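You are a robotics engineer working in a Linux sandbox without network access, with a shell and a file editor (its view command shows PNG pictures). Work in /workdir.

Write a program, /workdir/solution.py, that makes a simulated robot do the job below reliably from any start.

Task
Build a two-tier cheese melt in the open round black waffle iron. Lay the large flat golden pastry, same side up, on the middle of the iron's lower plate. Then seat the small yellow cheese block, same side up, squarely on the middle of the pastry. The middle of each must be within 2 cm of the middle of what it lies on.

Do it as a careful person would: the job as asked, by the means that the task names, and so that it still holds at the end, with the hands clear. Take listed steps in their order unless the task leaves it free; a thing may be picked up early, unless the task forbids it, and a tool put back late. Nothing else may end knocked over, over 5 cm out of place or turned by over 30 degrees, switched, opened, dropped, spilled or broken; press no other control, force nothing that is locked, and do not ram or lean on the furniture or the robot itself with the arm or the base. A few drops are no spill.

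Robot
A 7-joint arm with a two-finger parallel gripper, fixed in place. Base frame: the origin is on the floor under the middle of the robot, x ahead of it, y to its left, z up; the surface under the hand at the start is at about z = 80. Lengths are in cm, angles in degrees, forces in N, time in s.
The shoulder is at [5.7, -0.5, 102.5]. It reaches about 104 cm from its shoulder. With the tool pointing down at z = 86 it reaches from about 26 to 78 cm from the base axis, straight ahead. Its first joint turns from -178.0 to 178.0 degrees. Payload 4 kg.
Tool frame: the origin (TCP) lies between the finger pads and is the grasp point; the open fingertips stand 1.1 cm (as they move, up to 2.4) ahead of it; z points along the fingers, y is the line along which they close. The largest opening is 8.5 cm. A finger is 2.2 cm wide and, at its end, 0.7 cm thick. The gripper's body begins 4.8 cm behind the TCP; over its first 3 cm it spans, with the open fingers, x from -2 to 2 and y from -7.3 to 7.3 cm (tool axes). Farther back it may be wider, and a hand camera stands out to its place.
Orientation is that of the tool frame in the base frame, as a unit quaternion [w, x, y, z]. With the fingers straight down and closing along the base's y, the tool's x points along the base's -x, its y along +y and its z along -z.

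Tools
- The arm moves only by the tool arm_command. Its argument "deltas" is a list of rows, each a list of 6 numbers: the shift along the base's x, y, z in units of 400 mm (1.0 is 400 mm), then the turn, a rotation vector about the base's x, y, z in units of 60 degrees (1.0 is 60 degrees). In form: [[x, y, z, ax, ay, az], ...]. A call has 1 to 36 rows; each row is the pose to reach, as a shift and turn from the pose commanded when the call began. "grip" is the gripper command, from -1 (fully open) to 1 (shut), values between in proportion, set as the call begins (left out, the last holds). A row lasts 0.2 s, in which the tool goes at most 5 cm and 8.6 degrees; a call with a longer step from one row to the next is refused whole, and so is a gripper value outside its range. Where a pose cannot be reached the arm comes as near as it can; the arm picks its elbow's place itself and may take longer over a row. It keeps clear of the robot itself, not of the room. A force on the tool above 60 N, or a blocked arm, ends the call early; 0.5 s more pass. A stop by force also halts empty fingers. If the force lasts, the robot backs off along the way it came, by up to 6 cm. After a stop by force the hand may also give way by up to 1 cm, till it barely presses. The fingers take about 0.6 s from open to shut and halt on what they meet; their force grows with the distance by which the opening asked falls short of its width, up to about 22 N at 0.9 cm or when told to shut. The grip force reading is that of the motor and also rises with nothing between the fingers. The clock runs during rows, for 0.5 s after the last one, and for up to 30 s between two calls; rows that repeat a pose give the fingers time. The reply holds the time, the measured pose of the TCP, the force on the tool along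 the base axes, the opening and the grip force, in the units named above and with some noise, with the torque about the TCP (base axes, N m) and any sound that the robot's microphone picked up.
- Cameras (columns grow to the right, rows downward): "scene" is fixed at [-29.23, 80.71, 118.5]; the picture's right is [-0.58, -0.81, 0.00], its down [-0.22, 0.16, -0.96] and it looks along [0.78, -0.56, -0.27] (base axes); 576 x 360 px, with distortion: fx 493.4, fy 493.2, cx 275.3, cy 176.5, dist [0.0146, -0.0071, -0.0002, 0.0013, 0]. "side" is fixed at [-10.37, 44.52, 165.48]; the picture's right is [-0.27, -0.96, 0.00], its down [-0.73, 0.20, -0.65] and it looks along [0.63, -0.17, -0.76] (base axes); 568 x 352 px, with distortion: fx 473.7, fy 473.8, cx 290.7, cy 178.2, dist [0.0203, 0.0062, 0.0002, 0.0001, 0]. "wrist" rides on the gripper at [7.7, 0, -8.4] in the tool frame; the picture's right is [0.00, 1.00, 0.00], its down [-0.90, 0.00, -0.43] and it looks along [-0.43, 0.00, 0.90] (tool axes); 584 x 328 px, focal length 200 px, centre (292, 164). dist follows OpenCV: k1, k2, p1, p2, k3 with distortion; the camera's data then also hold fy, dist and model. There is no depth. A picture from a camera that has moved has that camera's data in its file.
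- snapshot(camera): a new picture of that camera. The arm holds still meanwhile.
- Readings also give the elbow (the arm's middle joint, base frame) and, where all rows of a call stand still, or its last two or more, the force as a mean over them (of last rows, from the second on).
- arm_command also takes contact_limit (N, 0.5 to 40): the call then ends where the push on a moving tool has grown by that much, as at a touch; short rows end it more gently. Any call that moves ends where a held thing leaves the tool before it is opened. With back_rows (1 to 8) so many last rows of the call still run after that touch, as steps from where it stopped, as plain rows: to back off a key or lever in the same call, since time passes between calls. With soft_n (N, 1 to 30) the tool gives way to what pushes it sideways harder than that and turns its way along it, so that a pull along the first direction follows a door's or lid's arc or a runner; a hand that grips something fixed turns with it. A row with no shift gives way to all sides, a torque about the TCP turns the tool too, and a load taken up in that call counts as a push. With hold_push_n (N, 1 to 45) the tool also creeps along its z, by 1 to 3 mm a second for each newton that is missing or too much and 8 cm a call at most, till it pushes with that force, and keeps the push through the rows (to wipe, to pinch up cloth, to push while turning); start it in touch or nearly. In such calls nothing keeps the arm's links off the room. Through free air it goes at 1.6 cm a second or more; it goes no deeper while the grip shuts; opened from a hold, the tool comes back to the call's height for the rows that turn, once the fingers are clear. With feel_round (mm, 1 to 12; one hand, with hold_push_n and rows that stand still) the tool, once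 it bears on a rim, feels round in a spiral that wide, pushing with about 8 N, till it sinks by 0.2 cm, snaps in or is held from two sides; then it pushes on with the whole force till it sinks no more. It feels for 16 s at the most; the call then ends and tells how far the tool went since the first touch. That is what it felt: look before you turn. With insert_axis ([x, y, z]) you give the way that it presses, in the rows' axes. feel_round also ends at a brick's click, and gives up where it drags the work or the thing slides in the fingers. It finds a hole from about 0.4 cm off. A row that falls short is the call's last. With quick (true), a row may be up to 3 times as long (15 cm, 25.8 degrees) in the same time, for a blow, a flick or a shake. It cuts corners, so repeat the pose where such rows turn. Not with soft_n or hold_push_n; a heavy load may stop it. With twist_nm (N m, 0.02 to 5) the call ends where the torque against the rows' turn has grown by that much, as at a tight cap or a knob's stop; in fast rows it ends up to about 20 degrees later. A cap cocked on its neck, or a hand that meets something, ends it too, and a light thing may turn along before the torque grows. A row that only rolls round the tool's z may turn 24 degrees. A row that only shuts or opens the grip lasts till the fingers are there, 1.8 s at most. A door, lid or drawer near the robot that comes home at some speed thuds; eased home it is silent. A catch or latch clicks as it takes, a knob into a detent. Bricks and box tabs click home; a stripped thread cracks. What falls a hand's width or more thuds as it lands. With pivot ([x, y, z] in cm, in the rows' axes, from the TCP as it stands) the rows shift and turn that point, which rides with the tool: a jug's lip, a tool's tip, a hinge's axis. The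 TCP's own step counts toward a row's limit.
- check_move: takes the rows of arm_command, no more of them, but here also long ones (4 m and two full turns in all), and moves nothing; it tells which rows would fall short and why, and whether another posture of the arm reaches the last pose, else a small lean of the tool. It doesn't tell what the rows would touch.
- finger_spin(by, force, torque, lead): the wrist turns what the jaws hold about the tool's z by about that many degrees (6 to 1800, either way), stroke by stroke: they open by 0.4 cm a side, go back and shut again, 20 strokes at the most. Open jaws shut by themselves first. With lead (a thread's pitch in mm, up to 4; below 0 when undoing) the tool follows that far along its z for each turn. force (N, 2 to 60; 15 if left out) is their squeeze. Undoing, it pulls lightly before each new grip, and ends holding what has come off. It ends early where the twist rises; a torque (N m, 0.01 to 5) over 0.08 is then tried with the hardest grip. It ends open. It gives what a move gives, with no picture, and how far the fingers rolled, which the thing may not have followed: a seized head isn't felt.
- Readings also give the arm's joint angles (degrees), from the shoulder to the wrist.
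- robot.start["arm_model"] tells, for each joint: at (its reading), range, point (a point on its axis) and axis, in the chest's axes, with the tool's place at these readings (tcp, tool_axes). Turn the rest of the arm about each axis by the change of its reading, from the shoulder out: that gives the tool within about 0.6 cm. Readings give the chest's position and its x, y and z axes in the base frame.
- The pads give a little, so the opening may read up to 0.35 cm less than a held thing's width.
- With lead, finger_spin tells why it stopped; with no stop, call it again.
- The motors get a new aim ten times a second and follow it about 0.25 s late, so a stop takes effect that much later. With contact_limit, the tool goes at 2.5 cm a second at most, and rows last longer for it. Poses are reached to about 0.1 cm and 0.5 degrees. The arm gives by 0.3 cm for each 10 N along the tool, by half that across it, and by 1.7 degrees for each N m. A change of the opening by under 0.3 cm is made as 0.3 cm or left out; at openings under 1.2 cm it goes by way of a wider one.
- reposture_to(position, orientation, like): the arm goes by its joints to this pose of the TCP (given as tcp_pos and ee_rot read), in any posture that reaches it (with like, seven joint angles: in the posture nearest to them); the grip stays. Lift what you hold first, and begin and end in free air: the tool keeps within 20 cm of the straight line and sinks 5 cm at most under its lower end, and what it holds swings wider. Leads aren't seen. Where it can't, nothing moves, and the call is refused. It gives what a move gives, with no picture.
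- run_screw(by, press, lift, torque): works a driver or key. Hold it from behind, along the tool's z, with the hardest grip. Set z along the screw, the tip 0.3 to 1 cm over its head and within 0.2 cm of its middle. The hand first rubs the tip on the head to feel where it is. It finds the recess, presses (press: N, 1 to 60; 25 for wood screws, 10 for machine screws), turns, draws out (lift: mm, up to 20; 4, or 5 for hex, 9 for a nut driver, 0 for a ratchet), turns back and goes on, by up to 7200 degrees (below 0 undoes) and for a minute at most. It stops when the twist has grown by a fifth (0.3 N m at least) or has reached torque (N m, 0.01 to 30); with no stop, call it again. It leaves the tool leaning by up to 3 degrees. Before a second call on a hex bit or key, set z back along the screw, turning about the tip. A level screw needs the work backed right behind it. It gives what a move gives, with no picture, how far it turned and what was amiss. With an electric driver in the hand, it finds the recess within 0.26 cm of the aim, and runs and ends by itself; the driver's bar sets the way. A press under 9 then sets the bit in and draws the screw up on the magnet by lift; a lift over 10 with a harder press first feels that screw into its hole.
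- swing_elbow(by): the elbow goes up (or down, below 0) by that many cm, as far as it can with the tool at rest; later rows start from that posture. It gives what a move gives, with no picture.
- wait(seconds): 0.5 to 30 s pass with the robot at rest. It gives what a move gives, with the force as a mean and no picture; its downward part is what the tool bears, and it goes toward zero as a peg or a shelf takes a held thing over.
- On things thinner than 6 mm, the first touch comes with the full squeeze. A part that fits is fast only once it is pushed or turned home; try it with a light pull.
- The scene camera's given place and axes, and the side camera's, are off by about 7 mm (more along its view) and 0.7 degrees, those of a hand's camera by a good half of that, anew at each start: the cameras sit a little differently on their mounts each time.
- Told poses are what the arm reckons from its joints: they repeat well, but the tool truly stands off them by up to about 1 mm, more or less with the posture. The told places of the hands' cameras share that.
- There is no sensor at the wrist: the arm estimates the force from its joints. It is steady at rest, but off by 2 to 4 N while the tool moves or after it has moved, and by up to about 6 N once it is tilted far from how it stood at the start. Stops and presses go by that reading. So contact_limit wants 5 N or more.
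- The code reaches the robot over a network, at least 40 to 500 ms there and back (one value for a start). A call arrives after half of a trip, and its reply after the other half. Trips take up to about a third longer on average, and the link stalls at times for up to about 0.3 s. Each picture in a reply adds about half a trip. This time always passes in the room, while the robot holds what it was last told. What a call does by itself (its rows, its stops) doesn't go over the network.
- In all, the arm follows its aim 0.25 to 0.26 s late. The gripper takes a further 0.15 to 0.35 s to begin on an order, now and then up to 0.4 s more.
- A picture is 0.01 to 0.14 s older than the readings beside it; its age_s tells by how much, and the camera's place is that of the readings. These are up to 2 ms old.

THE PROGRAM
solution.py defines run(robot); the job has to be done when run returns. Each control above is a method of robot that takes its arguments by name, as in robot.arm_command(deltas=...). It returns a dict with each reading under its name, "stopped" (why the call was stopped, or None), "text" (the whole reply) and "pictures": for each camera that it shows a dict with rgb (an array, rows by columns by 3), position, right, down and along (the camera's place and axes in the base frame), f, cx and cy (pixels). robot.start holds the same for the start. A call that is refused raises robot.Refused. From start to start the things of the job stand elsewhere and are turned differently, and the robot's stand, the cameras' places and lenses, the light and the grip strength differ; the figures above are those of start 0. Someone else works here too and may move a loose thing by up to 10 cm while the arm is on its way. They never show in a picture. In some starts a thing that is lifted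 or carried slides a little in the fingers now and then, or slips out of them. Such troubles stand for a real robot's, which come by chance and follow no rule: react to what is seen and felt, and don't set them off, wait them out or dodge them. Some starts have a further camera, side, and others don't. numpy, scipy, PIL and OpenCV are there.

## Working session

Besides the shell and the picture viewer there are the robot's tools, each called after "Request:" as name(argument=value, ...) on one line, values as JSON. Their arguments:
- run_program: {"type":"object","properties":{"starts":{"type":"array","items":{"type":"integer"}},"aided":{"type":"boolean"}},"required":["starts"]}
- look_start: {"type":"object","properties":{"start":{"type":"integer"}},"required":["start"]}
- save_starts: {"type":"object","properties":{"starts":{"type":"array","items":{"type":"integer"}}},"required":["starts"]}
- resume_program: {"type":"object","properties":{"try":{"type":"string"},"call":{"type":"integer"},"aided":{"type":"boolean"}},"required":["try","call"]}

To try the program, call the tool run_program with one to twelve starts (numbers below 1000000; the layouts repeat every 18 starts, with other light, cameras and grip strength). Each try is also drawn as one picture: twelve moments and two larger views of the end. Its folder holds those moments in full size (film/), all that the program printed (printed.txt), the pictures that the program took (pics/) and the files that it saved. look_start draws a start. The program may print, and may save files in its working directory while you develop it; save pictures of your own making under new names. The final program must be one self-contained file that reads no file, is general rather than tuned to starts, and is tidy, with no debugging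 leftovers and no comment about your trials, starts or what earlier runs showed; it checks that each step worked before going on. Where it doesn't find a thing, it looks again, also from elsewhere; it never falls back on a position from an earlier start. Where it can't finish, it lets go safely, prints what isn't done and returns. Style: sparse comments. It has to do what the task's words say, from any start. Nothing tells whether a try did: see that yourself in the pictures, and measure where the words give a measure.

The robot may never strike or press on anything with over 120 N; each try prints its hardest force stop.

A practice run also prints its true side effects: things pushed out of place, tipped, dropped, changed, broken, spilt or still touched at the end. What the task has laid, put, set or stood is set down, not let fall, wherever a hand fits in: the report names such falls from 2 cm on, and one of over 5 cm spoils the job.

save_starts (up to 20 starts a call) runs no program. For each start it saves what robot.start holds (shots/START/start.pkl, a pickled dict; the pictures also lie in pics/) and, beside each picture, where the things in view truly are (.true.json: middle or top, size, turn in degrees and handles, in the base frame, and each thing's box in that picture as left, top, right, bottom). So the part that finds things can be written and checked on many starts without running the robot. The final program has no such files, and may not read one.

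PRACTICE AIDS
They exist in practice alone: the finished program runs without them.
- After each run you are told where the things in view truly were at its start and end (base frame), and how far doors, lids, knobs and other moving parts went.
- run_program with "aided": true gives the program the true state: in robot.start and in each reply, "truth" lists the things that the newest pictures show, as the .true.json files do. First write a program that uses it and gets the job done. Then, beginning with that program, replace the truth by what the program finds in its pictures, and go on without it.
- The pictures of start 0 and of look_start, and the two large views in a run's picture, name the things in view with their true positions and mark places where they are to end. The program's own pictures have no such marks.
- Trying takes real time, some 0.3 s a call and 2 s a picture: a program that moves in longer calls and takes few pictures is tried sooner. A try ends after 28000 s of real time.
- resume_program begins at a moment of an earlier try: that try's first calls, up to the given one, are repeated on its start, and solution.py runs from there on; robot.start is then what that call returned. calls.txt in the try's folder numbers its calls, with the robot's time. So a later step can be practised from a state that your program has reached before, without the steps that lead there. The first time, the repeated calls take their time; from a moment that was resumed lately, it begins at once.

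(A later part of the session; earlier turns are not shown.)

```bash
cd /workdir && md5sum solution.py dev/main.py dev/main_v8.py && wc -l dev/main.py && cat dev/main.py
```

```text
bacfdbacf3523d11ccc0889bddaaa0cd  solution.py
33ea49068ee12c078a6fa453d7be107e  dev/main.py
bacfdbacf3523d11ccc0889bddaaa0cd  dev/main_v8.py
1153 dev/main.py
"""Build the cheese melt: pastry onto the waffle iron's lower plate, cheese block onto the pastry.

Lengths are in cm, angles in degrees, forces in N.
"""
from dataclasses import dataclass, replace

import cv2
import numpy as np
from scipy.ndimage import map_coordinates
from scipy.optimize import least_squares
from scipy.spatial.transform import Rotation

COUNTER_Z = 80.0
UP = np.array([0.0, 0.0, 1.0])


def unit(angle):
    a = np.radians(angle)
    return np.stack([np.cos(a), np.sin(a), np.zeros_like(a)], -1)


def wrap(angle, period=360):
    return (angle + period / 2) % period - period / 2


def apart(a, b):
    """Horizontal distance."""
    return np.linalg.norm((a - b)[..., :2], axis=-1)


def shares(count):
    """Even steps up to 1, at least count of them."""
    return np.linspace(0, 1, int(np.ceil(count)) + 1)[1:]


def grid(*axes):
    return np.stack(np.meshgrid(*axes, indexing="ij"), -1).reshape(-1, len(axes))


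# ---------------------------------------------------------------- hand camera

def tip_length(opening):
    """How far the fingertips stand ahead of the TCP."""
    return np.interp(opening, [0.0, 3.0, 4.5, 6.0, 7.0, 8.5], [2.4, 2.3, 2.15, 1.85, 1.6, 1.1])


def hand_parts(opening):
    """Convex pieces of the gripper, in the tool frame."""
    half, tip = opening / 2, tip_length(opening)
    parts = [grid((-3.7, 3.7), (-4.3, 4.3), (-9.0, -8.2)), grid((-2.0, 2.0), (-4.3, 4.3), (-8.2, -6.5))]
    for side in (-1, 1):
        pad = grid((-1.2, 1.2), side * np.array([half, half + 0.8]), (tip, tip - 3.8))
        joint = grid((-1.5, 1.5), side * np.array([half, half + 1.7]), (tip - 3.8, tip - 5.0))
        link = grid((-2.0, 2.0), side * np.array([half * 0.6, half + 3.1]), (tip - 6.0, -8.5))
        parts += [np.vstack([pad, joint]), np.vstack([joint, link])]
    return parts


class View:
    """A hand-camera picture; shift corrects the camera's told place, in the tool frame."""

    def __init__(self, picture, tcp, tool, opening, shift):
        self.tcp, self.tool = tcp, tool
        self.origin = np.asarray(picture["position"]) + tool @ shift
        self.axes = np.array([picture[k] for k in ("right", "down", "along")])
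        self.f = picture["f"]
        self.middle = np.array([picture["cx"], picture["cy"]]) - 0.5
        rgb = cv2.GaussianBlur(picture["rgb"].astype(np.float32), (0, 0), 0.7)
        self.grey = np.log(rgb.mean(2) + 8)
        tones = np.log(rgb + 35)
        tones -= np.median(tones - tones[..., 1:2], axis=(0, 1))
        red, green, blue = np.moveaxis(tones, 2, 0)
        glare = np.clip((rgb[..., 1] - 235) / 15, 0, 1)
        self.yellow = np.where(rgb[..., 0] > 246, green, np.minimum(red, green)) - blue + 0.06 * glare
        self.yellow_or_glare = np.maximum(self.yellow, 0.3 * glare)
        self.orange = np.abs(red - green)
        hand = np.zeros(self.grey.shape, np.uint8)
        for part in hand_parts(opening):
            cv2.fillConvexPoly(hand, cv2.convexHull(self.project(tcp + part @ tool.T).astype(np.int32)), 1)
        self.free = 1.0 - cv2.dilate(hand, np.ones((3, 3), np.uint8))

    def hide(self, points):
        """Ignore what lies behind the convex body with these corners."""
        cv2.fillConvexPoly(self.free, cv2.convexHull(self.project(points).astype(np.int32)), 0)
        self.free = cv2.erode(self.free, np.ones((3, 3), np.uint8))

    def project(self, points):
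        local = (points - self.origin) @ self.axes.T
        return local[..., :2] / np.maximum(local[..., 2:], 0.5) * self.f + self.middle

    def scale(self, point):
        """Pixels per cm at this point."""
        return self.f / np.linalg.norm(point - self.origin)

    def ground(self, pixels, z):
        """Where the rays through these pixels meet the level z."""
        flat = (pixels - self.middle) / self.f
        rays = np.concatenate([flat, np.ones_like(flat[..., :1])], -1) @ self.axes
        return self.origin + rays * (z - self.origin[2]) / np.minimum(rays[..., 2:], -1e-3)

    @staticmethod
    def read(image, pixels):
        return map_coordinates(image, [pixels[..., 1], pixels[..., 0]], order=1, mode="nearest")

    def shows(self, pixels):
        return map_coordinates(self.free, [pixels[..., 1], pixels[..., 0]], order=0) > 0.5


def mount_shift(views):
    """The camera's offset on its mount, from the light strips on the open finger pads."""
    x, (y0, y1), (z0, z1), gap = 1.1, (4.36, 4.91), (-2.68, 0.8), 0.09
    pairs = []
    for side in (-1, 1):
        for z in np.linspace(z0 + 0.25, z1 - 0.25, 12):
            pairs += [[(x, side * (y + k * gap), z) for k in (way, -way)] for y, way in ((y0, 1), (y1, -1))]
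        for y in np.linspace(y0 + 0.15, y1 - 0.15, 4):
            pairs += [[(x, side * y, z + k * 1.5 * gap) for k in (way, -way)] for z, way in ((z0, 1), (z1, -1))]
    pairs = np.array(pairs)
    best = np.zeros(3)
    for step, count in ((0.1, 15), (0.04, 3), (0.015, 3)):
        shifts = best + grid(*[np.arange(-count, count + 1) * step] * 3)
        score = 0
        for view in views:
            grey = view.read(view.grey, view.project(view.tcp + (pairs - shifts[:, None, None]) @ view.tool.T))
            score += np.tanh((grey[..., 0] - grey[..., 1]) / 0.35).mean(1) / len(views)
        best = shifts[score.argmax()]
    return best, score.max()


# ---------------------------------------------------------------- waffle iron

PLATE_Z = COUNTER_Z + 4.1
RIM_CIRCLES = ((9.35, 4.9), (8.7, 5.6), (8.1, 5.0))  # radius, height over the counter
RIM_TOP = COUNTER_Z + 5.8
LID_BACK, LID_HEIGHT, LID_RADIUS, LID_LEAN = 8.3, 15.0, 9.3, 6.0


@dataclass
class Iron:
    """Middle of the lower plate's top, and the direction from there to the lid."""
    centre: np.ndarray
    heading: float

    def at(self, ahead, left, z):
        place = self.centre + ahead * unit(self.heading) + left * unit(self.heading + 90)
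        return np.array([place[0], place[1], z])

    def ahead(self, point):
        return (point - self.centre) @ unit(self.heading)

    def left(self, point):
        return (point - self.centre) @ unit(self.heading + 90)


def masked_mean(values, shown, least):
    return (values * shown).sum(-1) / np.maximum(shown.sum(-1), least * shown.shape[-1])


def lid_score(view, places, band):
    """How well a dark upright disc before a light wall fits each (x, y, heading)."""
    back, left = unit(places[:, 2]), unit(places[:, 2] + 90)
    rise = UP * np.cos(np.radians(LID_LEAN)) - back * np.sin(np.radians(LID_LEAN))
    centre = np.c_[places[:, :2], np.full(len(places), COUNTER_Z + LID_HEIGHT)] + LID_BACK * back
    turn = unit(np.arange(5, 360, 10.0))
    spokes = turn[:, :1] * left[:, None] + turn[:, 1:2] * rise[:, None]
    core, inner, outer = (view.project(centre[:, None] + r * spokes)
                          for r in (LID_RADIUS / 2, LID_RADIUS - band, LID_RADIUS + band))
    inside = np.maximum(view.read(view.grey, inner), view.read(view.grey, core))
    contrast = np.tanh((view.read(view.grey, outer) - inside) / 0.8)
    return masked_mean(contrast, view.shows(outer) & view.shows(inner), 0.55)


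def rim_score(view, places):
    """How well the plate's rim circles fit each (x, y)."""
    spokes, tangents = unit(np.arange(0, 360, 5.0)), unit(np.arange(90, 450, 5.0))
    score = 0
    for radius, height in RIM_CIRCLES:
        ring = np.c_[places[:, :2], np.full(len(places), COUNTER_Z + height)][:, None] + radius * spokes
        pixels = view.project(ring)
        along = view.project(ring + 0.1 * tangents) - pixels
        along /= np.linalg.norm(along, axis=-1, keepdims=True) + 1e-9
        across, lengthwise = (np.abs(view.read(view.grey, pixels + d) - view.read(view.grey, pixels - d))
                              for d in (along[..., ::-1] * (1, -1), along))
        score += masked_mean(np.tanh(across / 0.15) - np.tanh(lengthwise / 0.15), view.shows(pixels), 0.5)
    return score / len(RIM_CIRCLES)


def spot_iron(view):
    """The iron's rough place, from its open lid, or None."""
    places = grid(np.arange(-15, 55, 1.5), np.arange(-45, 45, 1.5), np.arange(-45, 46, 15.0))
    places[:, :2] += view.origin[:2]
    scores = lid_score(view, places, 1.5)
    places = places[scores.argmax()] + grid(np.arange(-3, 3.1, 0.5), np.arange(-4, 4.1, 0.5), np.arange(-20, 21, 4.0))
    scores = lid_score(view, places, 0.6)
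    x, y, heading = places[scores.argmax()]
    return Iron(np.array([x, y, PLATE_Z]), heading) if scores.max() > 0.55 else None


def refine_iron(view, iron, reach=3.0, turn=True):
    """The iron's exact place, from its rim, or None."""
    place = iron.centre[:2]
    for span, step in ((reach, 0.2), (0.2, 0.04)):
        places = place + grid(*[np.arange(-span, span + step / 2, step)] * 2)
        scores = rim_score(view, places)
        place = places[scores.argmax()]
    if scores.max() < 0.25:
        return None
    heading = iron.heading
    if turn:
        places = grid(place[:1], place[1:], heading + np.arange(-25, 25.1, 0.5))
        heading = places[lid_score(view, places, 0.3).argmax(), 2]
    return Iron(np.array([*place, PLATE_Z]), heading)


# ---------------------------------------------------------------- pail

PAIL_FOOT, PAIL_RADIUS, PAIL_TOP = 8.3, 9.4, COUNTER_Z + 15.0


def pail_score(view, places, band):
    """How well a white wall, from a foot on the counter up to a shaded mouth, fits each (x, y)."""
    towards = np.degrees(np.arctan2(*(view.origin[:2] - places).T[::-1]))
    spokes = unit(towards[:, None] + np.arange(-80, 81, 8.0))
    score = 0
    for radius, z, outward in ((PAIL_FOOT, COUNTER_Z, band), (PAIL_RADIUS - 0.6, PAIL_TOP, -band)):
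        centre = np.c_[places, np.full(len(places), z)][:, None]
        wall, beyond = (view.project(centre + r * spokes) for r in (radius - outward, radius + outward))
        contrast = np.tanh((view.read(view.grey, wall) - view.read(view.grey, beyond)) / 0.3)
        score += masked_mean(contrast, view.shows(wall) & view.shows(beyond), 0.6) / 2
    return score


def spot_pail(view, iron):
    """The middle of a pail that stands near the iron, or None."""
    places = iron.centre[:2] + grid(np.arange(-25, 15, 1.0), np.arange(-45, 45, 1.0))
    places = places[apart(places, iron.centre[:2]) > 16]
    places = places[pail_score(view, places, 1.0).argmax()] + grid(*[np.arange(-1.5, 1.6, 0.2)] * 2)
    scores = pail_score(view, places, 0.5)
    return np.array([*places[scores.argmax()], COUNTER_Z]) if scores.max() > 0.62 else None


def behind_pail(view, pail, point):
    if pail is None:
        return False
    sight = np.linspace(view.origin, point, 30)
    return ((apart(sight, pail) < PAIL_RADIUS + 0.3) & (sight[:, 2] < PAIL_TOP)).any()


# ---------------------------------------------------------------- food

def slab(size, corner, edge):
    """Vertices of a block with rounded corners and bevelled edges."""
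    half = np.array(size) / 2
    arc = unit(np.linspace(0, 90, 4))[:, :2]
    layers = [np.c_[half[:2] - corner + (corner - inset) * arc, np.full(4, z)]
              for inset, z in ((edge, half[2]), (0, half[2] - edge))]
    return (np.vstack(layers)[:, None] * grid(*[(-1, 1)] * 3)).reshape(-1, 3)


@dataclass(frozen=True, eq=False)
class Food:
    name: str
    size: tuple
    shape: np.ndarray
    roughness: float   # how far its outline departs from the shape
    not_orange: float  # how much orange counts against it at an edge
    symmetry: float    # turn between the ways to grip it
    opening: float     # jaws round it
    closing: tuple     # openings that lead to the grip
    tip_gap: float     # fingertips over its underside
    give: float        # how far the hand may sink on once the held food touches down


PASTRY = Food("pastry", (10.6, 6.8, 2.2), slab((10.6, 6.8, 2.2), 1.6, 0.6), roughness=0.22, not_orange=0,
              symmetry=180, opening=8.5, closing=(6.5, 6.12), tip_gap=0.15, give=5.0)
CHEESE = Food("cheese block", (5.0, 4.5, 3.5), slab((5.0, 4.5, 3.5), 0.25, 0.2), roughness=0.15, not_orange=2,
              symmetry=90, opening=7.0, closing=(5.3, 3.6), tip_gap=0.35, give=0.3)
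TIERS = (PASTRY, CHEESE)

# How far a fit may stray from its guess: x, y, z, then turns about the food's own axes.
FLAT = np.array([5.0, 5.0, 0.01, 0.1, 0.1, 45.0])
ASKEW = np.array([5.0, 5.0, 3.0, 20.0, 20.0, 45.0])
IN_HAND = np.array([0.5, 0.5, 0.5, 5.0, 10.0, 3.0])
GOOD_FIT, FAIR_FIT = 0.75, 0.6


@dataclass
class Pose:
    centre: np.ndarray
    turn: np.ndarray
    fit: float = 0.0

    @classmethod
    def flat(cls, centre, yaw):
        return cls(np.array(centre, float), Rotation.from_euler("z", yaw, degrees=True).as_matrix())

    @property
    def yaw(self):
        return np.degrees(np.arctan2(self.turn[1, 0], self.turn[0, 0]))

    @property
    def tilt(self):
        return np.degrees(np.arccos(min(1.0, self.turn[2, 2])))

    def place(self, points):
        return self.centre + points @ self.turn.T

    def local(self, points):
        return (points - self.centre) @ self.turn

    def within(self, frame):
        return Pose(frame.local(self.centre), frame.turn.T @ self.turn)

    def carried_by(self, frame):
        return Pose(frame.place(self.centre), frame.turn @ self.turn)


def outline(view, food, pose, count=72):
    """Points spread along the food's silhouette: in its own frame, as pixels, and their outward normals."""
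    pixels = view.project(pose.place(food.shape))
    first = cv2.convexHull(pixels.astype(np.float32), returnPoints=False)[:, 0]
    second = np.roll(first, -1)
    sides = pixels[second] - pixels[first]
    lengths = np.linalg.norm(sides, axis=1) + 1e-9
    ends = np.cumsum(lengths)
    marks = (np.arange(count) + 0.5) / count * ends[-1]
    k = np.searchsorted(ends, marks)
    share = ((ends[k] - marks) / lengths[k])[:, None]
    points = share * food.shape[first[k]] + (1 - share) * food.shape[second[k]]
    return points, view.project(pose.place(points)), sides[k, ::-1] / lengths[k, None] * (1, -1)


def depth_within(view, food, pose, pixels):
    """How far each pixel lies inside the food's silhouette; negative outside it."""
    border = outline(view, food, pose)[1].astype(np.float32)
    return np.array([cv2.pointPolygonTest(border, tuple(pixel), True) for pixel in pixels])


def rings(view, food, pose):
    """Visible pixels within the silhouette: round its core, near its border and at its very edge."""
    pixels = outline(view, food, pose)[1]
    middle = pixels.mean(0)
    return [ring[view.shows(ring)] for ring in (middle + k * (pixels - middle) for k in (0.45, 0.82, 0.93))]


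def tint(view, food, pose):
    """The image in which the food stands out. Glare counts as yellow only where it bleaches the food."""
    inside = np.vstack(rings(view, food, pose)[:2])
    bleached = view.read(view.yellow_or_glare, inside) - view.read(view.yellow, inside) > 0.12
< truncated lines 355-827 >
...return None

    def find(self, food, missed=()):
        """Search the counter; places where the food was twice sought in vain come last."""
        for places in (missed, ()):
            if any(self.spot(food, view, places) for view in self.survey()):
                return
        raise Unfinished(f"the {food.name} was not found")

    def inspect(self, last):
        """Look into the iron, again from farther off if in doubt, and judge the tiers up to the last one laid."""
        for ahead, height in ((-2, 16), (-6, 19)):
            self.travel(Stance(self.iron.at(ahead, 0, PLATE_Z + height), self.iron.heading))
            iron = refine_iron(self.look(), self.iron, turn=False)
            if iron is None:
                self.find_iron()
            else:
                self.iron = iron
            self.placed = dict.fromkeys(TIERS, False)
            self.placed[PASTRY] = self.is_seated(PASTRY, AIMED_MISS if last is PASTRY else ALLOWED_MISS)
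            if self.placed[PASTRY] and last is CHEESE:
                self.placed[CHEESE] = self.is_seated(CHEESE, AIMED_MISS)
            if self.placed[last]:
                return

    def is_seated(self, food, miss):
        pose = self.spot(food, self.view)
        if pose is None:
            return False
        middle, heading = self.goal(food)
        square = food is PASTRY or abs(wrap(pose.yaw - heading, 90)) < 12
        return square and apart(pose.centre, middle) < miss and abs(pose.centre[2] - food.size[2] / 2 - middle[2]) < 1.0

    # Moving

    def route(self, now, goal, z):
        """Stances at height z that lead to goal without passing near the back of the counter."""
        iron = self.iron
        aside = abs(iron.left(now.tcp) - iron.left(goal.tcp))
        if apart(now.tcp, goal.tcp) < 11 and abs(now.yaw - goal.yaw) < 40 and aside < 5:
            return []
        return [s.to(iron.at(LANE, iron.left(s.tcp), z)) for s in (now, goal) if iron.ahead(s.tcp) > LANE]

    def way_to(self, goal):
        now, way = self.arm.stance, []
        if self.iron is not None:
            over_iron = apart(now.tcp, self.iron.centre) < 14
            floor = PLATE_Z + 13 if over_iron else COUNTER_Z + 11
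            way = [now.raised(floor - now.tcp[2])] if now.tcp[2] < floor - 1 else []
            leaving = Stance(now.tcp, now.yaw) if over_iron else now
            way += self.route(leaving, goal, float(np.clip(goal.tcp[2], COUNTER_Z + 14, COUNTER_Z + 20)))
        return *way, goal

    def travel(self, goal):
        """Take the empty hand to goal; a twisted arm is first straightened out in free air."""
        arm = self.arm
        if not arm.is_twisted and (arm.move(*self.way_to(goal)) or not arm.is_twisted):
            return
        if self.iron is not None:
            arm.move(*self.way_to(arm.stance.to(FREE_AIR)))
        if arm.tcp[2] < FREE_AIR[2] - 8:
            arm.move(arm.stance.at_height(FREE_AIR[2]))
        if arm.tcp[2] > FREE_AIR[2] - 8:
            arm.untwist()
        arm.move(*self.way_to(goal))

    def withdraw(self):
        now = self.arm.stance
        self.arm.move(now.raised(np.clip(SURVEY_Z - 16 - now.tcp[2], 0, HOVER)), step=2.0)

    # Picking up

    def choose_grasp(self, food, blocked):
        """The grasp with the most room that has not been blocked before."""
        pose, now = self.poses[food], self.arm.stance
        options = []
        for cost, grasp in grasps(food, pose):
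            cost += max(crowding(food, grasp.raised(h), self.iron, self.pail) for h in np.linspace(0, HOVER, 5))
            room = finger_room(food, grasp)
            cost += 25 * clutter(self.view, food, pose, room) + abs(grasp.yaw - now.yaw) / 150
            if food is CHEESE:
                cost += 25 * overlap(PASTRY, self.poses[PASTRY], room)
            options.append((cost + 5 * sum(grasp.is_like(other) for other in blocked), grasp))
        if not options:
            raise Unfinished(f"the {food.name} is out of reach")
        return min(options, key=lambda option: option[0])[1]

    def aim(self, food, blocked):
        """Hover over the food till the best grasp settles; None if the food is not seen there."""
        grasp = None
        for _ in range(3):
            choice = self.choose_grasp(food, blocked)
            if grasp and choice.is_like(grasp):
                break
            grasp = choice
            self.travel(grasp.raised(HOVER))
            if not self.spot(food, self.look()):
                return None
        return grasp if apart(grasp.tcp, self.poses[food].centre) < 3.5 else None

    def descend(self, food, grasp, blocked):
        """Bring the open fingers round the food, looking on the way; False if it moved or the way is blocked."""
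        arm = self.arm
        arm.grip(food.opening)
        for height, drift in ((5.0, 1.5), (0.0, 0.8)):
            pose = self.poses[food]
            grasp = grasp_stance(food, pose, grasp.yaw + wrap(pose.yaw - grasp.yaw, food.symmetry), grasp.lean)
            goal = grasp.raised(height)
            arm.move(grasp.raised(max(height, 3.5)), goal, step=0.5, contact_limit=6)
            if arm.tcp[2] > goal.tcp[2] + 0.25:
                arm.move(goal, step=0.2, contact_limit=6)
            seen = self.spot(food, self.look())
            if not (apart(seen.centre, pose.centre) < drift if seen else has_colour(self.view, food, pose, known=pose)):
                return False
            if np.linalg.norm(arm.tcp - goal.tcp) > 0.8:
                blocked.append(grasp)
                return False
        return True

    def close_on(self, food):
        """Tell whether the food is held. A weak grip is taken anew, as a tighter one would crush the pastry."""
        arm = self.arm
        for least in (FIRM_GRIP, FIRM_GRIP, FIRM_GRIP, WEAK_GRIP):
            for opening in food.closing:
                arm.grip(opening)
            if arm.steady_grip() > least:
                break
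            arm.grip(food.opening)
        else:
            return False
        length = max(food.size[:2], key=lambda side: abs(side - arm.opening))
        squeezed = replace(food, shape=food.shape * (length / food.size[0], arm.opening / food.size[1], 1))
        gripped = Pose.flat(self.poses[food].centre, arm.yaw).within(arm.frame)
        gripped.centre[1] = 0.0
        self.hold = Hold(food, squeezed, arm.stance, gripped, gripped)
        return True

    def is_hemmed_in(self, grasp):
        """Whether the cheese block stands on the counter where a finger has to go to grip the pastry."""
        cheese = self.spot(CHEESE, self.view)
        return bool(cheese) and cheese.centre[2] < PLATE_Z and overlap(CHEESE, cheese, finger_room(PASTRY, grasp)) > 0

    def make_room(self):
        """Slide the cheese block aside; a pastry that leans on it settles flat."""
        shift = way_aside(self.view, self.poses[CHEESE], self.poses[PASTRY], self.iron)
        self.pick_up(CHEESE)
        start = self.arm.stance
        spot = start.to(start.tcp + shift)
        self.carry(start.raised(0.4), spot.raised(0.4), step=1.0)
        self.poses[CHEESE] = self.hold.gripped.carried_by(Pose(spot.tcp, spot.tool))
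        self.set_down(spot)
        self.withdraw()
        self.look()
        self.find(PASTRY)

    def pick_up(self, food):
        missed, blocked = [], []
        if self.poses[food] is None:
            self.find(food)
        for _ in range(12):
            expected = self.poses[food].centre
            grasp = self.aim(food, blocked)
            if grasp is not None:
                if food is PASTRY and self.is_hemmed_in(grasp):
                    self.make_room()
                    continue
                if not self.descend(food, grasp, blocked):
                    continue
                if self.close_on(food):
                    return
                self.withdraw()
                self.look()
            missed.append(expected)
            self.find(food, missed)
        raise Unfinished(f"the {food.name} could not be gripped")

    # Carrying and setting down

    def check_hold(self):
        """See how the held food hangs; raises Slipped if it is gone."""
        arm, hold = self.arm, self.hold
        gripped = hold.gripped.carried_by(arm.frame)
        pose = spot_held(self.look(), hold.squeezed, gripped)
        slid = np.linalg.norm(pose.centre - gripped.centre) if pose.fit > FAIR_FIT else np.inf
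        if slid > 1.2 and arm.grip_force < 2 * FIRM_GRIP and arm.steady_grip() < NO_GRIP:
            self.hold = None
            raise Slipped(f"the {hold.food.name} slipped out of the fingers")
        if slid < 3.0:
            hold.hanging = pose.within(arm.frame)
            lowest_then, lowest_now = (p.place(hold.squeezed.shape)[:, 2].min() for p in (gripped, pose))
            hold.sag = max(0.0, lowest_then - lowest_now)

    def carry(self, *stances, step=3.0):
        """Move with the held food, higher by as much as it sags."""
        for goal in stances:
            for _ in range(5):
                sag = self.hold.sag
                arrived = self.arm.move(goal.raised(max(0.0, sag - 0.4)), step=step)
                struck = self.arm.was_struck
                self.check_hold()
                if struck or arrived and self.hold.sag < sag + 0.8:
                    break
            if not arrived:
                raise Unfinished(f"the way with the {self.hold.food.name} is blocked or out of reach")

    def goal(self, food):
        """The middle and direction of what the food is to lie on."""
        if food is PASTRY:
            return self.iron.centre, self.iron.heading
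        pastry, heading = self.poses[PASTRY], self.iron.heading
        return np.array([*pastry.centre[:2], PLATE_Z + PASTRY_TOP]), heading + wrap(pastry.yaw - heading, 90)

    def sees_goal(self):
        """Update the goal from the newest view; False if it is no longer there."""
        view, hold = self.view, self.hold
        view.hide(hold.hanging.carried_by(self.arm.frame).place(hold.food.shape))
        iron = refine_iron(view, self.iron, turn=False)
        if iron is None:
            return False
        self.iron = iron
        if hold.food is CHEESE:
            pastry = fit_food(view, PASTRY, self.poses[PASTRY], least=0.25, known=self.poses[PASTRY])
            if pastry.fit < FAIR_FIT or apart(pastry.centre, iron.centre) > ALLOWED_MISS:
                return False
            if apart(pastry.centre, self.poses[PASTRY].centre) > 0.5:
                self.poses[PASTRY] = pastry
        return True

    def seat(self):
        """The stance that rests the held food on its goal. A leaning hand leans to the right, away from the lid."""
        hold = self.hold
        middle, heading = self.goal(hold.food)
        stance = Stance(middle, heading)
        if hold.taken_at.lean > 10:
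            slant = -120 if hold.food is PASTRY else wrap(heading - self.iron.heading + 150, 90) - 150
            stance = Stance(middle, self.iron.heading + slant, round(hold.taken_at.lean))
        z = middle[2] + hold.food.size[2] / 2 - (stance.tool @ hold.gripped.centre)[2] + 0.05
        return stance.to(middle - stance.tool @ hold.hanging.centre).at_height(z)

    def set_down(self, seat):
        """Ease the held food down till it rests, and let go."""
        arm, food = self.arm, self.hold.food
        z = seat.tcp[2] + max(0.0, self.hold.sag - food.give)
        arm.move(seat.at_height(arm.tcp[2]), step=1.0)
        for rise, step in ((1.3, 0.5), (1.3, 0.25), (0.0, 0.15)):
            if arm.tcp[2] > z + rise + 0.15:
                arm.move(seat.at_height(z + rise), step=step, contact_limit=5)
        if arm.tcp[2] > z + 0.9:
            arm.move(seat.at_height(z), step=0.15, contact_limit=5)
        arm.grip(food.opening)
        self.hold = None

    def put_back(self):
        now, spot = self.arm.stance, self.hold.taken_at
        z = max(now.tcp[2], spot.tcp[2] + 2)
        self.carry(now.at_height(z), *self.route(now, spot, z), spot.at_height(z))
        self.set_down(spot)

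    def deliver(self):
        """Carry the held food low over the counter and in over the iron's front, and set it down."""
        food, iron, start, seat = self.hold.food, self.iron, self.arm.stance, self.seat()
        clear_z = seat.tcp[2] + (3.4 if food is PASTRY else 2.3)
        self.carry(start.raised(1.5), step=0.75)
        if apart(start.tcp, iron.centre) < 13 and abs(start.yaw - seat.yaw) < 100:
            self.carry(start.at_height(max(clear_z, start.tcp[2] + 1.5)))
            stops = (0.0,)
        else:
            z = start.tcp[2] + CARRY_LIFT
            gate = Stance(iron.at(LANE, 0, z), iron.heading - 90 if seat.lean else seat.yaw, seat.lean)
            self.carry(start.raised(CARRY_LIFT), *self.route(start, gate, z), gate)
            self.carry(gate.to(iron.at(LANE + 3, 0, clear_z)))
            stops = (5.0, 0.0)
        for short in stops:
            self.carry(seat.to(seat.tcp - short * unit(iron.heading)).at_height(clear_z), step=2.5)
            goal_seen = self.sees_goal()
            seat = self.seat()
        if goal_seen:
            self.set_down(seat)
            self.poses[food] = Pose.flat(self.goal(food)[0] + food.size[2] / 2 * UP, seat.yaw)
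        else:
            self.put_back()

    def transfer(self, food):
        for _ in range(10):
            try:
                self.pick_up(food)
                self.deliver()
                self.withdraw()
                return
            except Slipped as slip:
                print(f"Picking up again: {slip}.")
                self.arm.grip(MAX_OPENING)
                self.withdraw()
                self.look()
                self.find(food)
        raise Unfinished(f"the {food.name} keeps slipping out of the fingers")

    def build(self):
        self.calibrate()
        overview = self.view
        self.find_iron()
        for food in TIERS:
            self.spot(food, overview)
        for _ in range(8):
            food = CHEESE if self.placed[PASTRY] else PASTRY
            self.transfer(food)
            self.inspect(food)
            if self.placed[CHEESE]:
                return
        raise Unfinished("the tiers would not stay centred")

    def stand_clear(self):
        try:
            if self.hold is not None:
                self.put_back()
        except Unfinished:
            if self.hold is not None:
                self.set_down(self.arm.stance.at_height(self.hold.taken_at.tcp[2]))
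        self.arm.grip(MAX_OPENING)
        if self.iron is not None:
            self.travel(Stance(self.iron.at(-12, 0, SURVEY_Z - 10), self.iron.heading))


def run(robot):
    job = Job(robot)
    for step in (job.build, job.stand_clear):
        try:
            step()
        except (Unfinished, robot.Refused) as reason:
            print(f"Stopped: {reason}.")
    for food, done in job.placed.items():
        print(f"The {food.name} is {'in place' if done else 'NOT in place'}.")
```

```bash
cd /workdir && cat dev/wrap.py && cat dev/exp_off.py && cat dev/lg.sh && ls dev runs | head -150
```

```text
# ---- development wrapper
import pickle as _pk, traceback as _tb
_run = run
def _log(*a): print(*a, file=open('log.txt', 'a'))
class _Spy:
    def __init__(s, r): s._r = r; s.start = r.start; s.Refused = r.Refused; s.L = [('start', r.start)]; s.last = r.start
    def __getattr__(s, n):
        def f(**k):
            r = getattr(s._r, n)(**k)
            who = [x.name for x in _tb.extract_stack()[:-1] if x.name not in ('look', 'move', 'f')][-1]
            if n == 'snapshot': s.L.append((who, {**s.last, **r})); _log('  pic', len(s.L) - 1, who)
            else:
                s.last = {a: b for a, b in r.items() if a != 'pictures'}
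                _log(who, r['time'], r['tcp_pos'], 'F', r['contact_force'], 'o', r['opening'], r['grasp_force'], 'j', [round(j) for j in r['joint angles']], 'el', [round(j) for j in r['elbow']], (r['stopped'] or '')[:60], 'REACH' if 'out of reach' in r['text'] else '')
            return r
        return f
def _trace(o, name, fmt):
    g = o[name] if isinstance(o, dict) else getattr(o, name)
    def h(*a, **k):
        r = g(*a, **k); _log('   ', name, fmt(r, a)); return r
    o.__setitem__(name, h) if isinstance(o, dict) else setattr(o, name, h)
_p = lambda p: p and f'{p.centre.round(2)} yaw {p.yaw:.1f} tilt {np.degrees(np.arccos(min(1, p.turn[2, 2]))):.0f} fit {p.fit:.2f}'
_trace(Job, 'spot', lambda r, a: f'{a[1].name} {_p(r)}')
_trace(globals(), 'spot_held', lambda r, a: _p(r))
_trace(Job, 'check_hold', lambda r, a: f'sag {a[0].hold.sag:.2f} off {a[0].hold.hanging.centre-a[0].hold.gripped.centre}')
_trace(Job, 'sees_goal', lambda r, a: r)
_trace(globals(), 'refine_iron', lambda r, a: r)
_trace(Job, 'choose_grasp', lambda r, a: r)
_trace(globals(), 'spot_pail', lambda r, a: r)
_trace(globals(), 'mount_shift', lambda r, a: r)
def run(robot):
    np.set_printoptions(precision=2, suppress=True)
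    s = _Spy(robot)
    try: _run(s)
    finally: _pk.dump(s.L, open('log.pkl', 'wb'))

_seat = Job.seat; _sd = Job.set_down; _state = {'first': True}
def _off(self):
    s = _seat(self)
    if self.hold.food is CHEESE and _state['first']:
        s = s.to(s.tcp - 2.2 * unit(self.poses[PASTRY].yaw) * np.sign(np.cos(np.radians(self.poses[PASTRY].yaw)) + 1e-3))
    return s
def _done(self, seat):
    food = self.hold.food; _sd(self, seat)
    if food is CHEESE: _state['first'] = False
Job.seat = _off; Job.set_down = _done
#!/bin/bash
cut -c1-175 /workdir/runs/$1/log.txt | sed -E 's/np.float(64|32)//g; s/stopped in row ([0-9]+): the held thing left.*/LEFT\1/; s/stopped in row ([0-9]+): the force on.*/TOUCH\1/; s/Stance\(tcp=array//; s/([0-9]\.[0-9]{2})[0-9]+/\1/g' | sed -n "${2:-1},${3:-400}p"
dev:
a.png
b.png
c.png
cal.py
cases.pkl
ch.py
collect1.py
collect2.py
d.png
data.py
e.png
ev_all.py
ev_col.py
ev_food.py
ev_hand.py
ev_held.py
ev_held2.py
ev_heldc.py
ev_hem.py
ev_hue.py
ev_hue2.py
ev_iron.py
ev_new.py
ev_pail.py
ev_phantom.py
ev_phantom2.py
ev_phantom3.py
ev_plan.py
ev_stack.py
ev_starts.py
ev_twist.py
ev_twist2.py
exp_bright.py
exp_chat.py
exp_chat2.py
exp_grip.py
exp_kin.py
exp_kin2.py
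exp_look.py
exp_off.py
exp_sing.py
exp_slip.py
exp_twist.py
f.png
frompics.py
geo.py
gripcorr.py
gripstats.py
i.txt
jstats.py
lg.sh
load.py
main.py
main_v1.py
main_v2.py
main_v3.py
main_v4.py
main_v5.py
main_v6.py
main_v7.py
main_v8.py
main_x.py
mont.py
q.py
q2.py
q3.py
q4.py
q5.py
rect.py
showlog.py
slides.py
tr.py
vis.py
wrap.py

runs:
003_start0
004_start0
005_start0
005_start10
005_start12
005_start4
006_start10
007_start0
007_start10
007_start22
007_start28
008_start12
008_start13
008_start16
008_start17
008_start2
008_start5
008_start7
008_start9
009_start0
009_start4
010_start10
010_start16
010_start2
010_start22
010_start28
010_start7
011_start28
012_start10
012_start28
012_start37
012_start39
012_start42
012_start45
012_start48
012_start53
013_start28
014_start28
015_start45
016_start45
017_start2
018_start10
019_start28
020_start37
021_start45
022_start45
023_start45
028_start248
029_start248
029_start28
029_start37
029_start39
029_start42
029_start45
030_start300
030_start301
030_start302
030_start303
030_start304
030_start305
030_start306
030_start307
030_start308
031_start300
031_start309
031_start310
031_start311
031_start312
031_start313
031_start314
032_start300
033_start300
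034_start315
```

```bash
cd /workdir && sed -n 350,600p dev/main.py
```

```text
    return view.yellow_or_glare if bleached.sum() > 0.25 * len(inside) else view.yellow


def has_colour(view, food, pose, known=None):
    """Whether the food's colour fills the silhouette. At the food's known pose, plain glare will do."""
    core, border, edge = rings(view, food, pose)
    if len(border) < 12:
        return False
    image = tint(view, food, pose)
    inside = view.read(image, np.vstack([core, border]))
    if (inside < 0.4 * np.median(view.read(image, border))).mean() > 0.2:
        return False
    is_known = known is not None and apart(pose.centre, known.centre) < 1.5
    if is_known and image is not view.yellow and (inside > 0.15).mean() > 0.9:
        return True
    yellow = np.percentile(view.read(view.yellow, np.vstack([border, edge])), 50 if image is view.yellow else 85)
    return 0.15 < yellow < 0.65 and np.median(view.read(view.orange, border)) < 0.65 * yellow


def is_bare_pastry(view, cheese, pastry):
    """Whether what fits as cheese lies within the pastry's silhouette and is no yellower than the rest of it."""
    block, base = (np.vstack(rings(view, food, pose)[:2]) for food, pose in ((CHEESE, cheese), (PASTRY, pastry)))
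    if (depth_within(view, PASTRY, pastry, block) > -2).mean() < 0.7:
        return False
    rest = base[depth_within(view, CHEESE, cheese, base) < -2]
    return len(rest) < 8 or np.median(view.read(view.yellow, block)) < np.median(view.read(view.yellow, rest)) + 0.06


def edges_near(view, image, food, pose, reach):
    """The steepest fall in the image within reach of each visible silhouette point."""
    points, pixels, normals = outline(view, food, pose)
    span = 1.5 + reach * view.scale(pose.centre)
    offsets = np.arange(-span, span, 0.25)
    probes = pixels[:, None] + offsets[:, None] * normals[:, None]
    across = 1.5 * normals[:, None]
    fall = view.read(image, probes - across) - view.read(image, probes + across)
    best = (fall * view.shows(probes) * (1 - 0.5 * (offsets / span) ** 2)).argmax(1)
    rows = np.arange(len(pixels))
    shown = view.shows(pixels) & view.shows(pixels + 3 * normals)
    found = shown & (fall[rows, best] > 0.03) & (best > 0) & (best < len(offsets) - 1)
    return points[found], probes[rows, best][found], normals[found], shown.mean()


def fit_food(view, food, guess, slack=FLAT, reaches=(1.5, 1.5, 1.0, 0.5, 0.25), least=0.55, known=None):
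    """Fit the food's silhouette. The result's fit, 0 to 1, is the share of it that lies on edges."""
    def posed(v):
        step = v[:6] * slack
        return Pose(guess.centre + step[:3], guess.turn @ Rotation.from_rotvec(step[3:], degrees=True).as_matrix())

    def misses(v):
        bloom = 0.5 + 0.5 * v[6]
        return (normals * (view.project(posed(v).place(points)) - pixels)).sum(1) + bloom

    image = tint(view, food, guess) - food.not_orange * view.orange
    v = np.zeros(7)
    for reach in reaches:
        points, pixels, normals, shown = edges_near(view, image, food, posed(v), reach)
        miss = misses(v)
        slopes = np.array([misses(v + nudge) - miss for nudge in 1e-3 * np.eye(7)]).T / 1e-3
        step = np.zeros(7)
        for _ in range(6):
            weights = 0.25 / (1 + ((miss + slopes @ step) / (1 + 3 * reach)) ** 2)
            step = -np.linalg.solve(slopes.T * weights @ slopes + np.eye(7), slopes.T * weights @ miss + v)
        v = v + step
    pose = posed(v)
    allowed = 0.8 + food.roughness * view.scale(pose.centre)
    if has_colour(view, food, pose, known):
        pose.fit = np.exp(-0.5 * (misses(v) / allowed) ** 2).sum() / 72 / max(shown, least)
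    return pose


def yellow_patches(view):
    """Outlines of the yellow regions, whole and split into their paler and deeper parts, and of glaring ones."""
    def cleaned(mask):
        return cv2.morphologyEx((mask & (view.free > 0)).astype(np.uint8), cv2.MORPH_OPEN, np.ones((5, 5), np.uint8))

    masks = [view.yellow_or_glare > 0.2]
    count, labels = cv2.connectedComponents(cleaned((view.yellow > 0.12) & (view.yellow < 0.7)))
    for label in range(1, count):
        region = labels == label
        pale, deep = np.percentile(view.yellow[region], (35, 92))
        deeper = view.yellow > (pale + deep) / 2
        masks[-1:-1] = [region, region & (view.yellow > 0.6 * deep), region & deeper, region & ~deeper]
    for mask in masks:
        for contour in cv2.findContours(cleaned(mask), cv2.RETR_EXTERNAL, cv2.CHAIN_APPROX_SIMPLE)[0]:
            yield contour[:, 0].astype(float)


def spot_food(view, food, supports, known, is_plausible):
    """Fits of the food to the picture, best first; supports lists (height, covers(point)) from the top down."""
    def is_steep(point):
        return apart(point, view.origin) < 1.45 * (view.origin[2] - point[2])

    def counts(pose, least):
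        return pose.fit > least and is_steep(pose.centre) and is_plausible(pose)

    guesses = [] if known is None else [known]
    for pixels in yellow_patches(view):
        for level, covers in supports:
            z = level + food.size[2] / 2
            middle, (a, b), angle = cv2.minAreaRect(view.ground(pixels, z)[:, :2].astype(np.float32))
            centre = np.array([*middle, z])
            if covers(centre):
                is_new = all(np.linalg.norm(centre - g.centre) > 0.7 for g in guesses)
                if is_new and is_steep(centre) and 0.45 < a * b / (food.size[0] * food.size[1]) < 4:
                    guesses.append(Pose.flat(centre, angle if a > b else angle + 90))
                break
    turns = (0, 90, 45, 135) if food.symmetry == 90 else (0, 30, -30)
    starts = [Pose.flat(g.centre, g.yaw + turn) for g in guesses for turn in turns]
    poses = [pose for pose in (fit_food(view, food, start, known=known) for start in starts) if counts(pose, FAIR_FIT)]
    if max((p.fit for p in poses), default=0) < GOOD_FIT:
        for start in starts:
            pose = fit_food(view, food, start, ASKEW)
            rise = pose.centre[2] - start.centre[2]
            if 0.3 < rise < 4.5 and pose.centre[2] < RIM_TOP + 4 and counts(pose, GOOD_FIT):
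                pose.fit -= 0.08
                poses.append(pose)
    return sorted(poses, key=lambda pose: -pose.fit)


def spot_held(view, food, gripped):
    """The pose of a held food, which may have sunk or swung between the pads since it was gripped."""
    poses = []
    for swing, sink in ((0, 0.0), (0, 1.0), (20, 0.6), (-20, 0.6), (45, 1.2), (-45, 1.2)):
        turn = Rotation.from_rotvec(swing * view.tool[:, 1], degrees=True).as_matrix()
        guess = Pose(gripped.centre - sink * UP, turn @ gripped.turn)
        poses.append(fit_food(view, food, guess, IN_HAND, (1.0, 1.0, 0.6, 0.3), least=0.35, known=gripped))
    return max(poses, key=lambda pose: pose.fit - pose.tilt / 250)


# ---------------------------------------------------------------- arm

SHOULDER, WRIST_LENGTH, REACH = np.array([6.0, 0.0, 102.5]), 31.0, (25.0, 72.7)
MAX_OPENING, PAD_HALF_WIDTH = 8.5, 1.1
FREE_AIR = np.array([33.0, 32.0, 116.0])
USUAL_POSTURE = np.array([50.0, 15.0, 0.0, 68.0, 0.0, 97.0, 130.0])


def azimuth(point):
    return np.degrees(np.arctan2(point[1] - SHOULDER[1], point[0] - SHOULDER[0]))


@dataclass
class Stance:
    """A tool pose with level jaws. At yaw 0 the camera is on the robot's side; lean tips it over the fingers."""
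    tcp: np.ndarray
    yaw: float
    lean: float = 0.0

    @property
    def tool(self):
        return Rotation.from_euler("yz", [180 + self.lean, self.yaw], degrees=True).as_matrix()

    def to(self, tcp):
        return Stance(np.array(tcp, float), self.yaw, self.lean)

    def at_height(self, z):
        return self.to([*self.tcp[:2], z])

    def is_like(self, other):
        return apart(self.tcp, other.tcp) < 2.5 and abs(self.yaw - other.yaw) < 20 and self.lean == other.lean

    @property
    def wrist(self):
        return self.tcp - WRIST_LENGTH * self.tool[:, 2]

    @property
    def stretch(self):
        return np.linalg.norm(self.wrist - SHOULDER)

    def raised(self, height):
        """Straight above this stance, but drawn in or pushed out as far as the arm's reach demands."""
        above = self.to(self.tcp + height * UP)
        excess = above.stretch - np.clip(above.stretch, *REACH)
        return above.to(above.tcp - 1.05 * excess * unit(azimuth(above.wrist)))


class Arm:
    def __init__(self, robot):
        self.robot = robot
        self.yaw = 0.0
        self.shift = np.zeros(3)
        self.note(robot.start)
        self.first_frame = self.frame

    def note(self, reply):
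        self.reply = reply
        self.tcp = np.array(reply["tcp_pos"], float)
        self.tool = Rotation.from_quat(np.roll(reply["ee_rot"], -1)).as_matrix()
        self.yaw += wrap(np.degrees(np.arctan2(-self.tool[0, 1], self.tool[1, 1])) - self.yaw)
        self.opening, self.grip_force = reply["opening"], reply["grasp_force"]

    @property
    def stance(self):
        along = self.tool[:, 2]
        return Stance(self.tcp, self.yaw, np.degrees(np.arctan2(-along @ unit(self.yaw), -along[2])))

    @property
    def frame(self):
        return Pose(self.tcp, self.tool)

    @property
    def is_twisted(self):
        """Whether shoulder or wrist has flipped over, the hand is wound a turn too far, or a joint is at its stop."""
        joints = np.array(self.reply["joint angles"])
        wound = abs(joints[6] - (180 + self.yaw - azimuth(self.tcp))) > 220
        return joints[1] < -10 or joints[5] < 0 or wound or np.abs(joints).max() > 173

    @property
    def was_struck(self):
        return "force" in (self.reply["stopped"] or "")

    def frame_at(self, joints):
        """The tool's pose at these joint angles."""
        start, frame = self.robot.start, self.first_frame
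        model = start["arm_model"]
        for k in reversed(range(len(joints))):
            pivot = np.add(start["chest position"], model["point"][k])
            turn = Rotation.from_rotvec((joints[k] - model["at"][k]) * np.array(model["axis"][k]), degrees=True)
            frame = Pose(pivot + turn.apply(frame.centre - pivot), turn.as_matrix() @ frame.turn)
        return frame

    def posture_near(self, joints, point):
        """These joint angles, with shoulder and elbow changed to bring the TCP near the point without leaning back."""
        def misses(arm):
            return np.r_[self.frame_at(np.r_[arm, joints[4:]]).centre - point, 0.25 * (arm - joints[:4])]

        low, high = (-170, 2, -170, 20), (170, 110, 170, 130)
        return np.r_[least_squares(misses, np.clip(joints[:4], low, high), bounds=(low, high)).x, joints[4:]]

    def untwist(self):
        """Swing by the joints into the usual posture, in short legs that lead the hand straight to FREE_AIR."""
        for legs in (4, 3, 2, 1):
            now = np.array(self.reply["joint angles"])
            joints = self.posture_near(now + (USUAL_POSTURE - now) / legs, self.tcp + (FREE_AIR - self.tcp) / legs)
            frame = self.frame_at(joints)
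            orientation = np.roll(Rotation.from_matrix(frame.turn).as_quat(), 1)
            try:
                self.note(self.robot.reposture_to(position=frame.centre.tolist(), orientation=orientation.tolist(),
                                                  like=joints.tolist()))
            except self.robot.Refused as reason:
                print(f"Going on in an awkward posture: {reason}.")
                return
        self.yaw = wrap(self.yaw)

    def path_through(self, stances, step):
        """Tool poses in small steps, which first bring the jaws level."""
        start = self.stance
        skew = Rotation.from_matrix(start.tool @ self.tool.T).as_rotvec(degrees=True)
        path = [Pose(self.tcp, Rotation.from_rotvec(k * skew, degrees=True).as_matrix() @ self.tool)
                for k in shares(np.linalg.norm(skew) / 6 - 0.2)]
```

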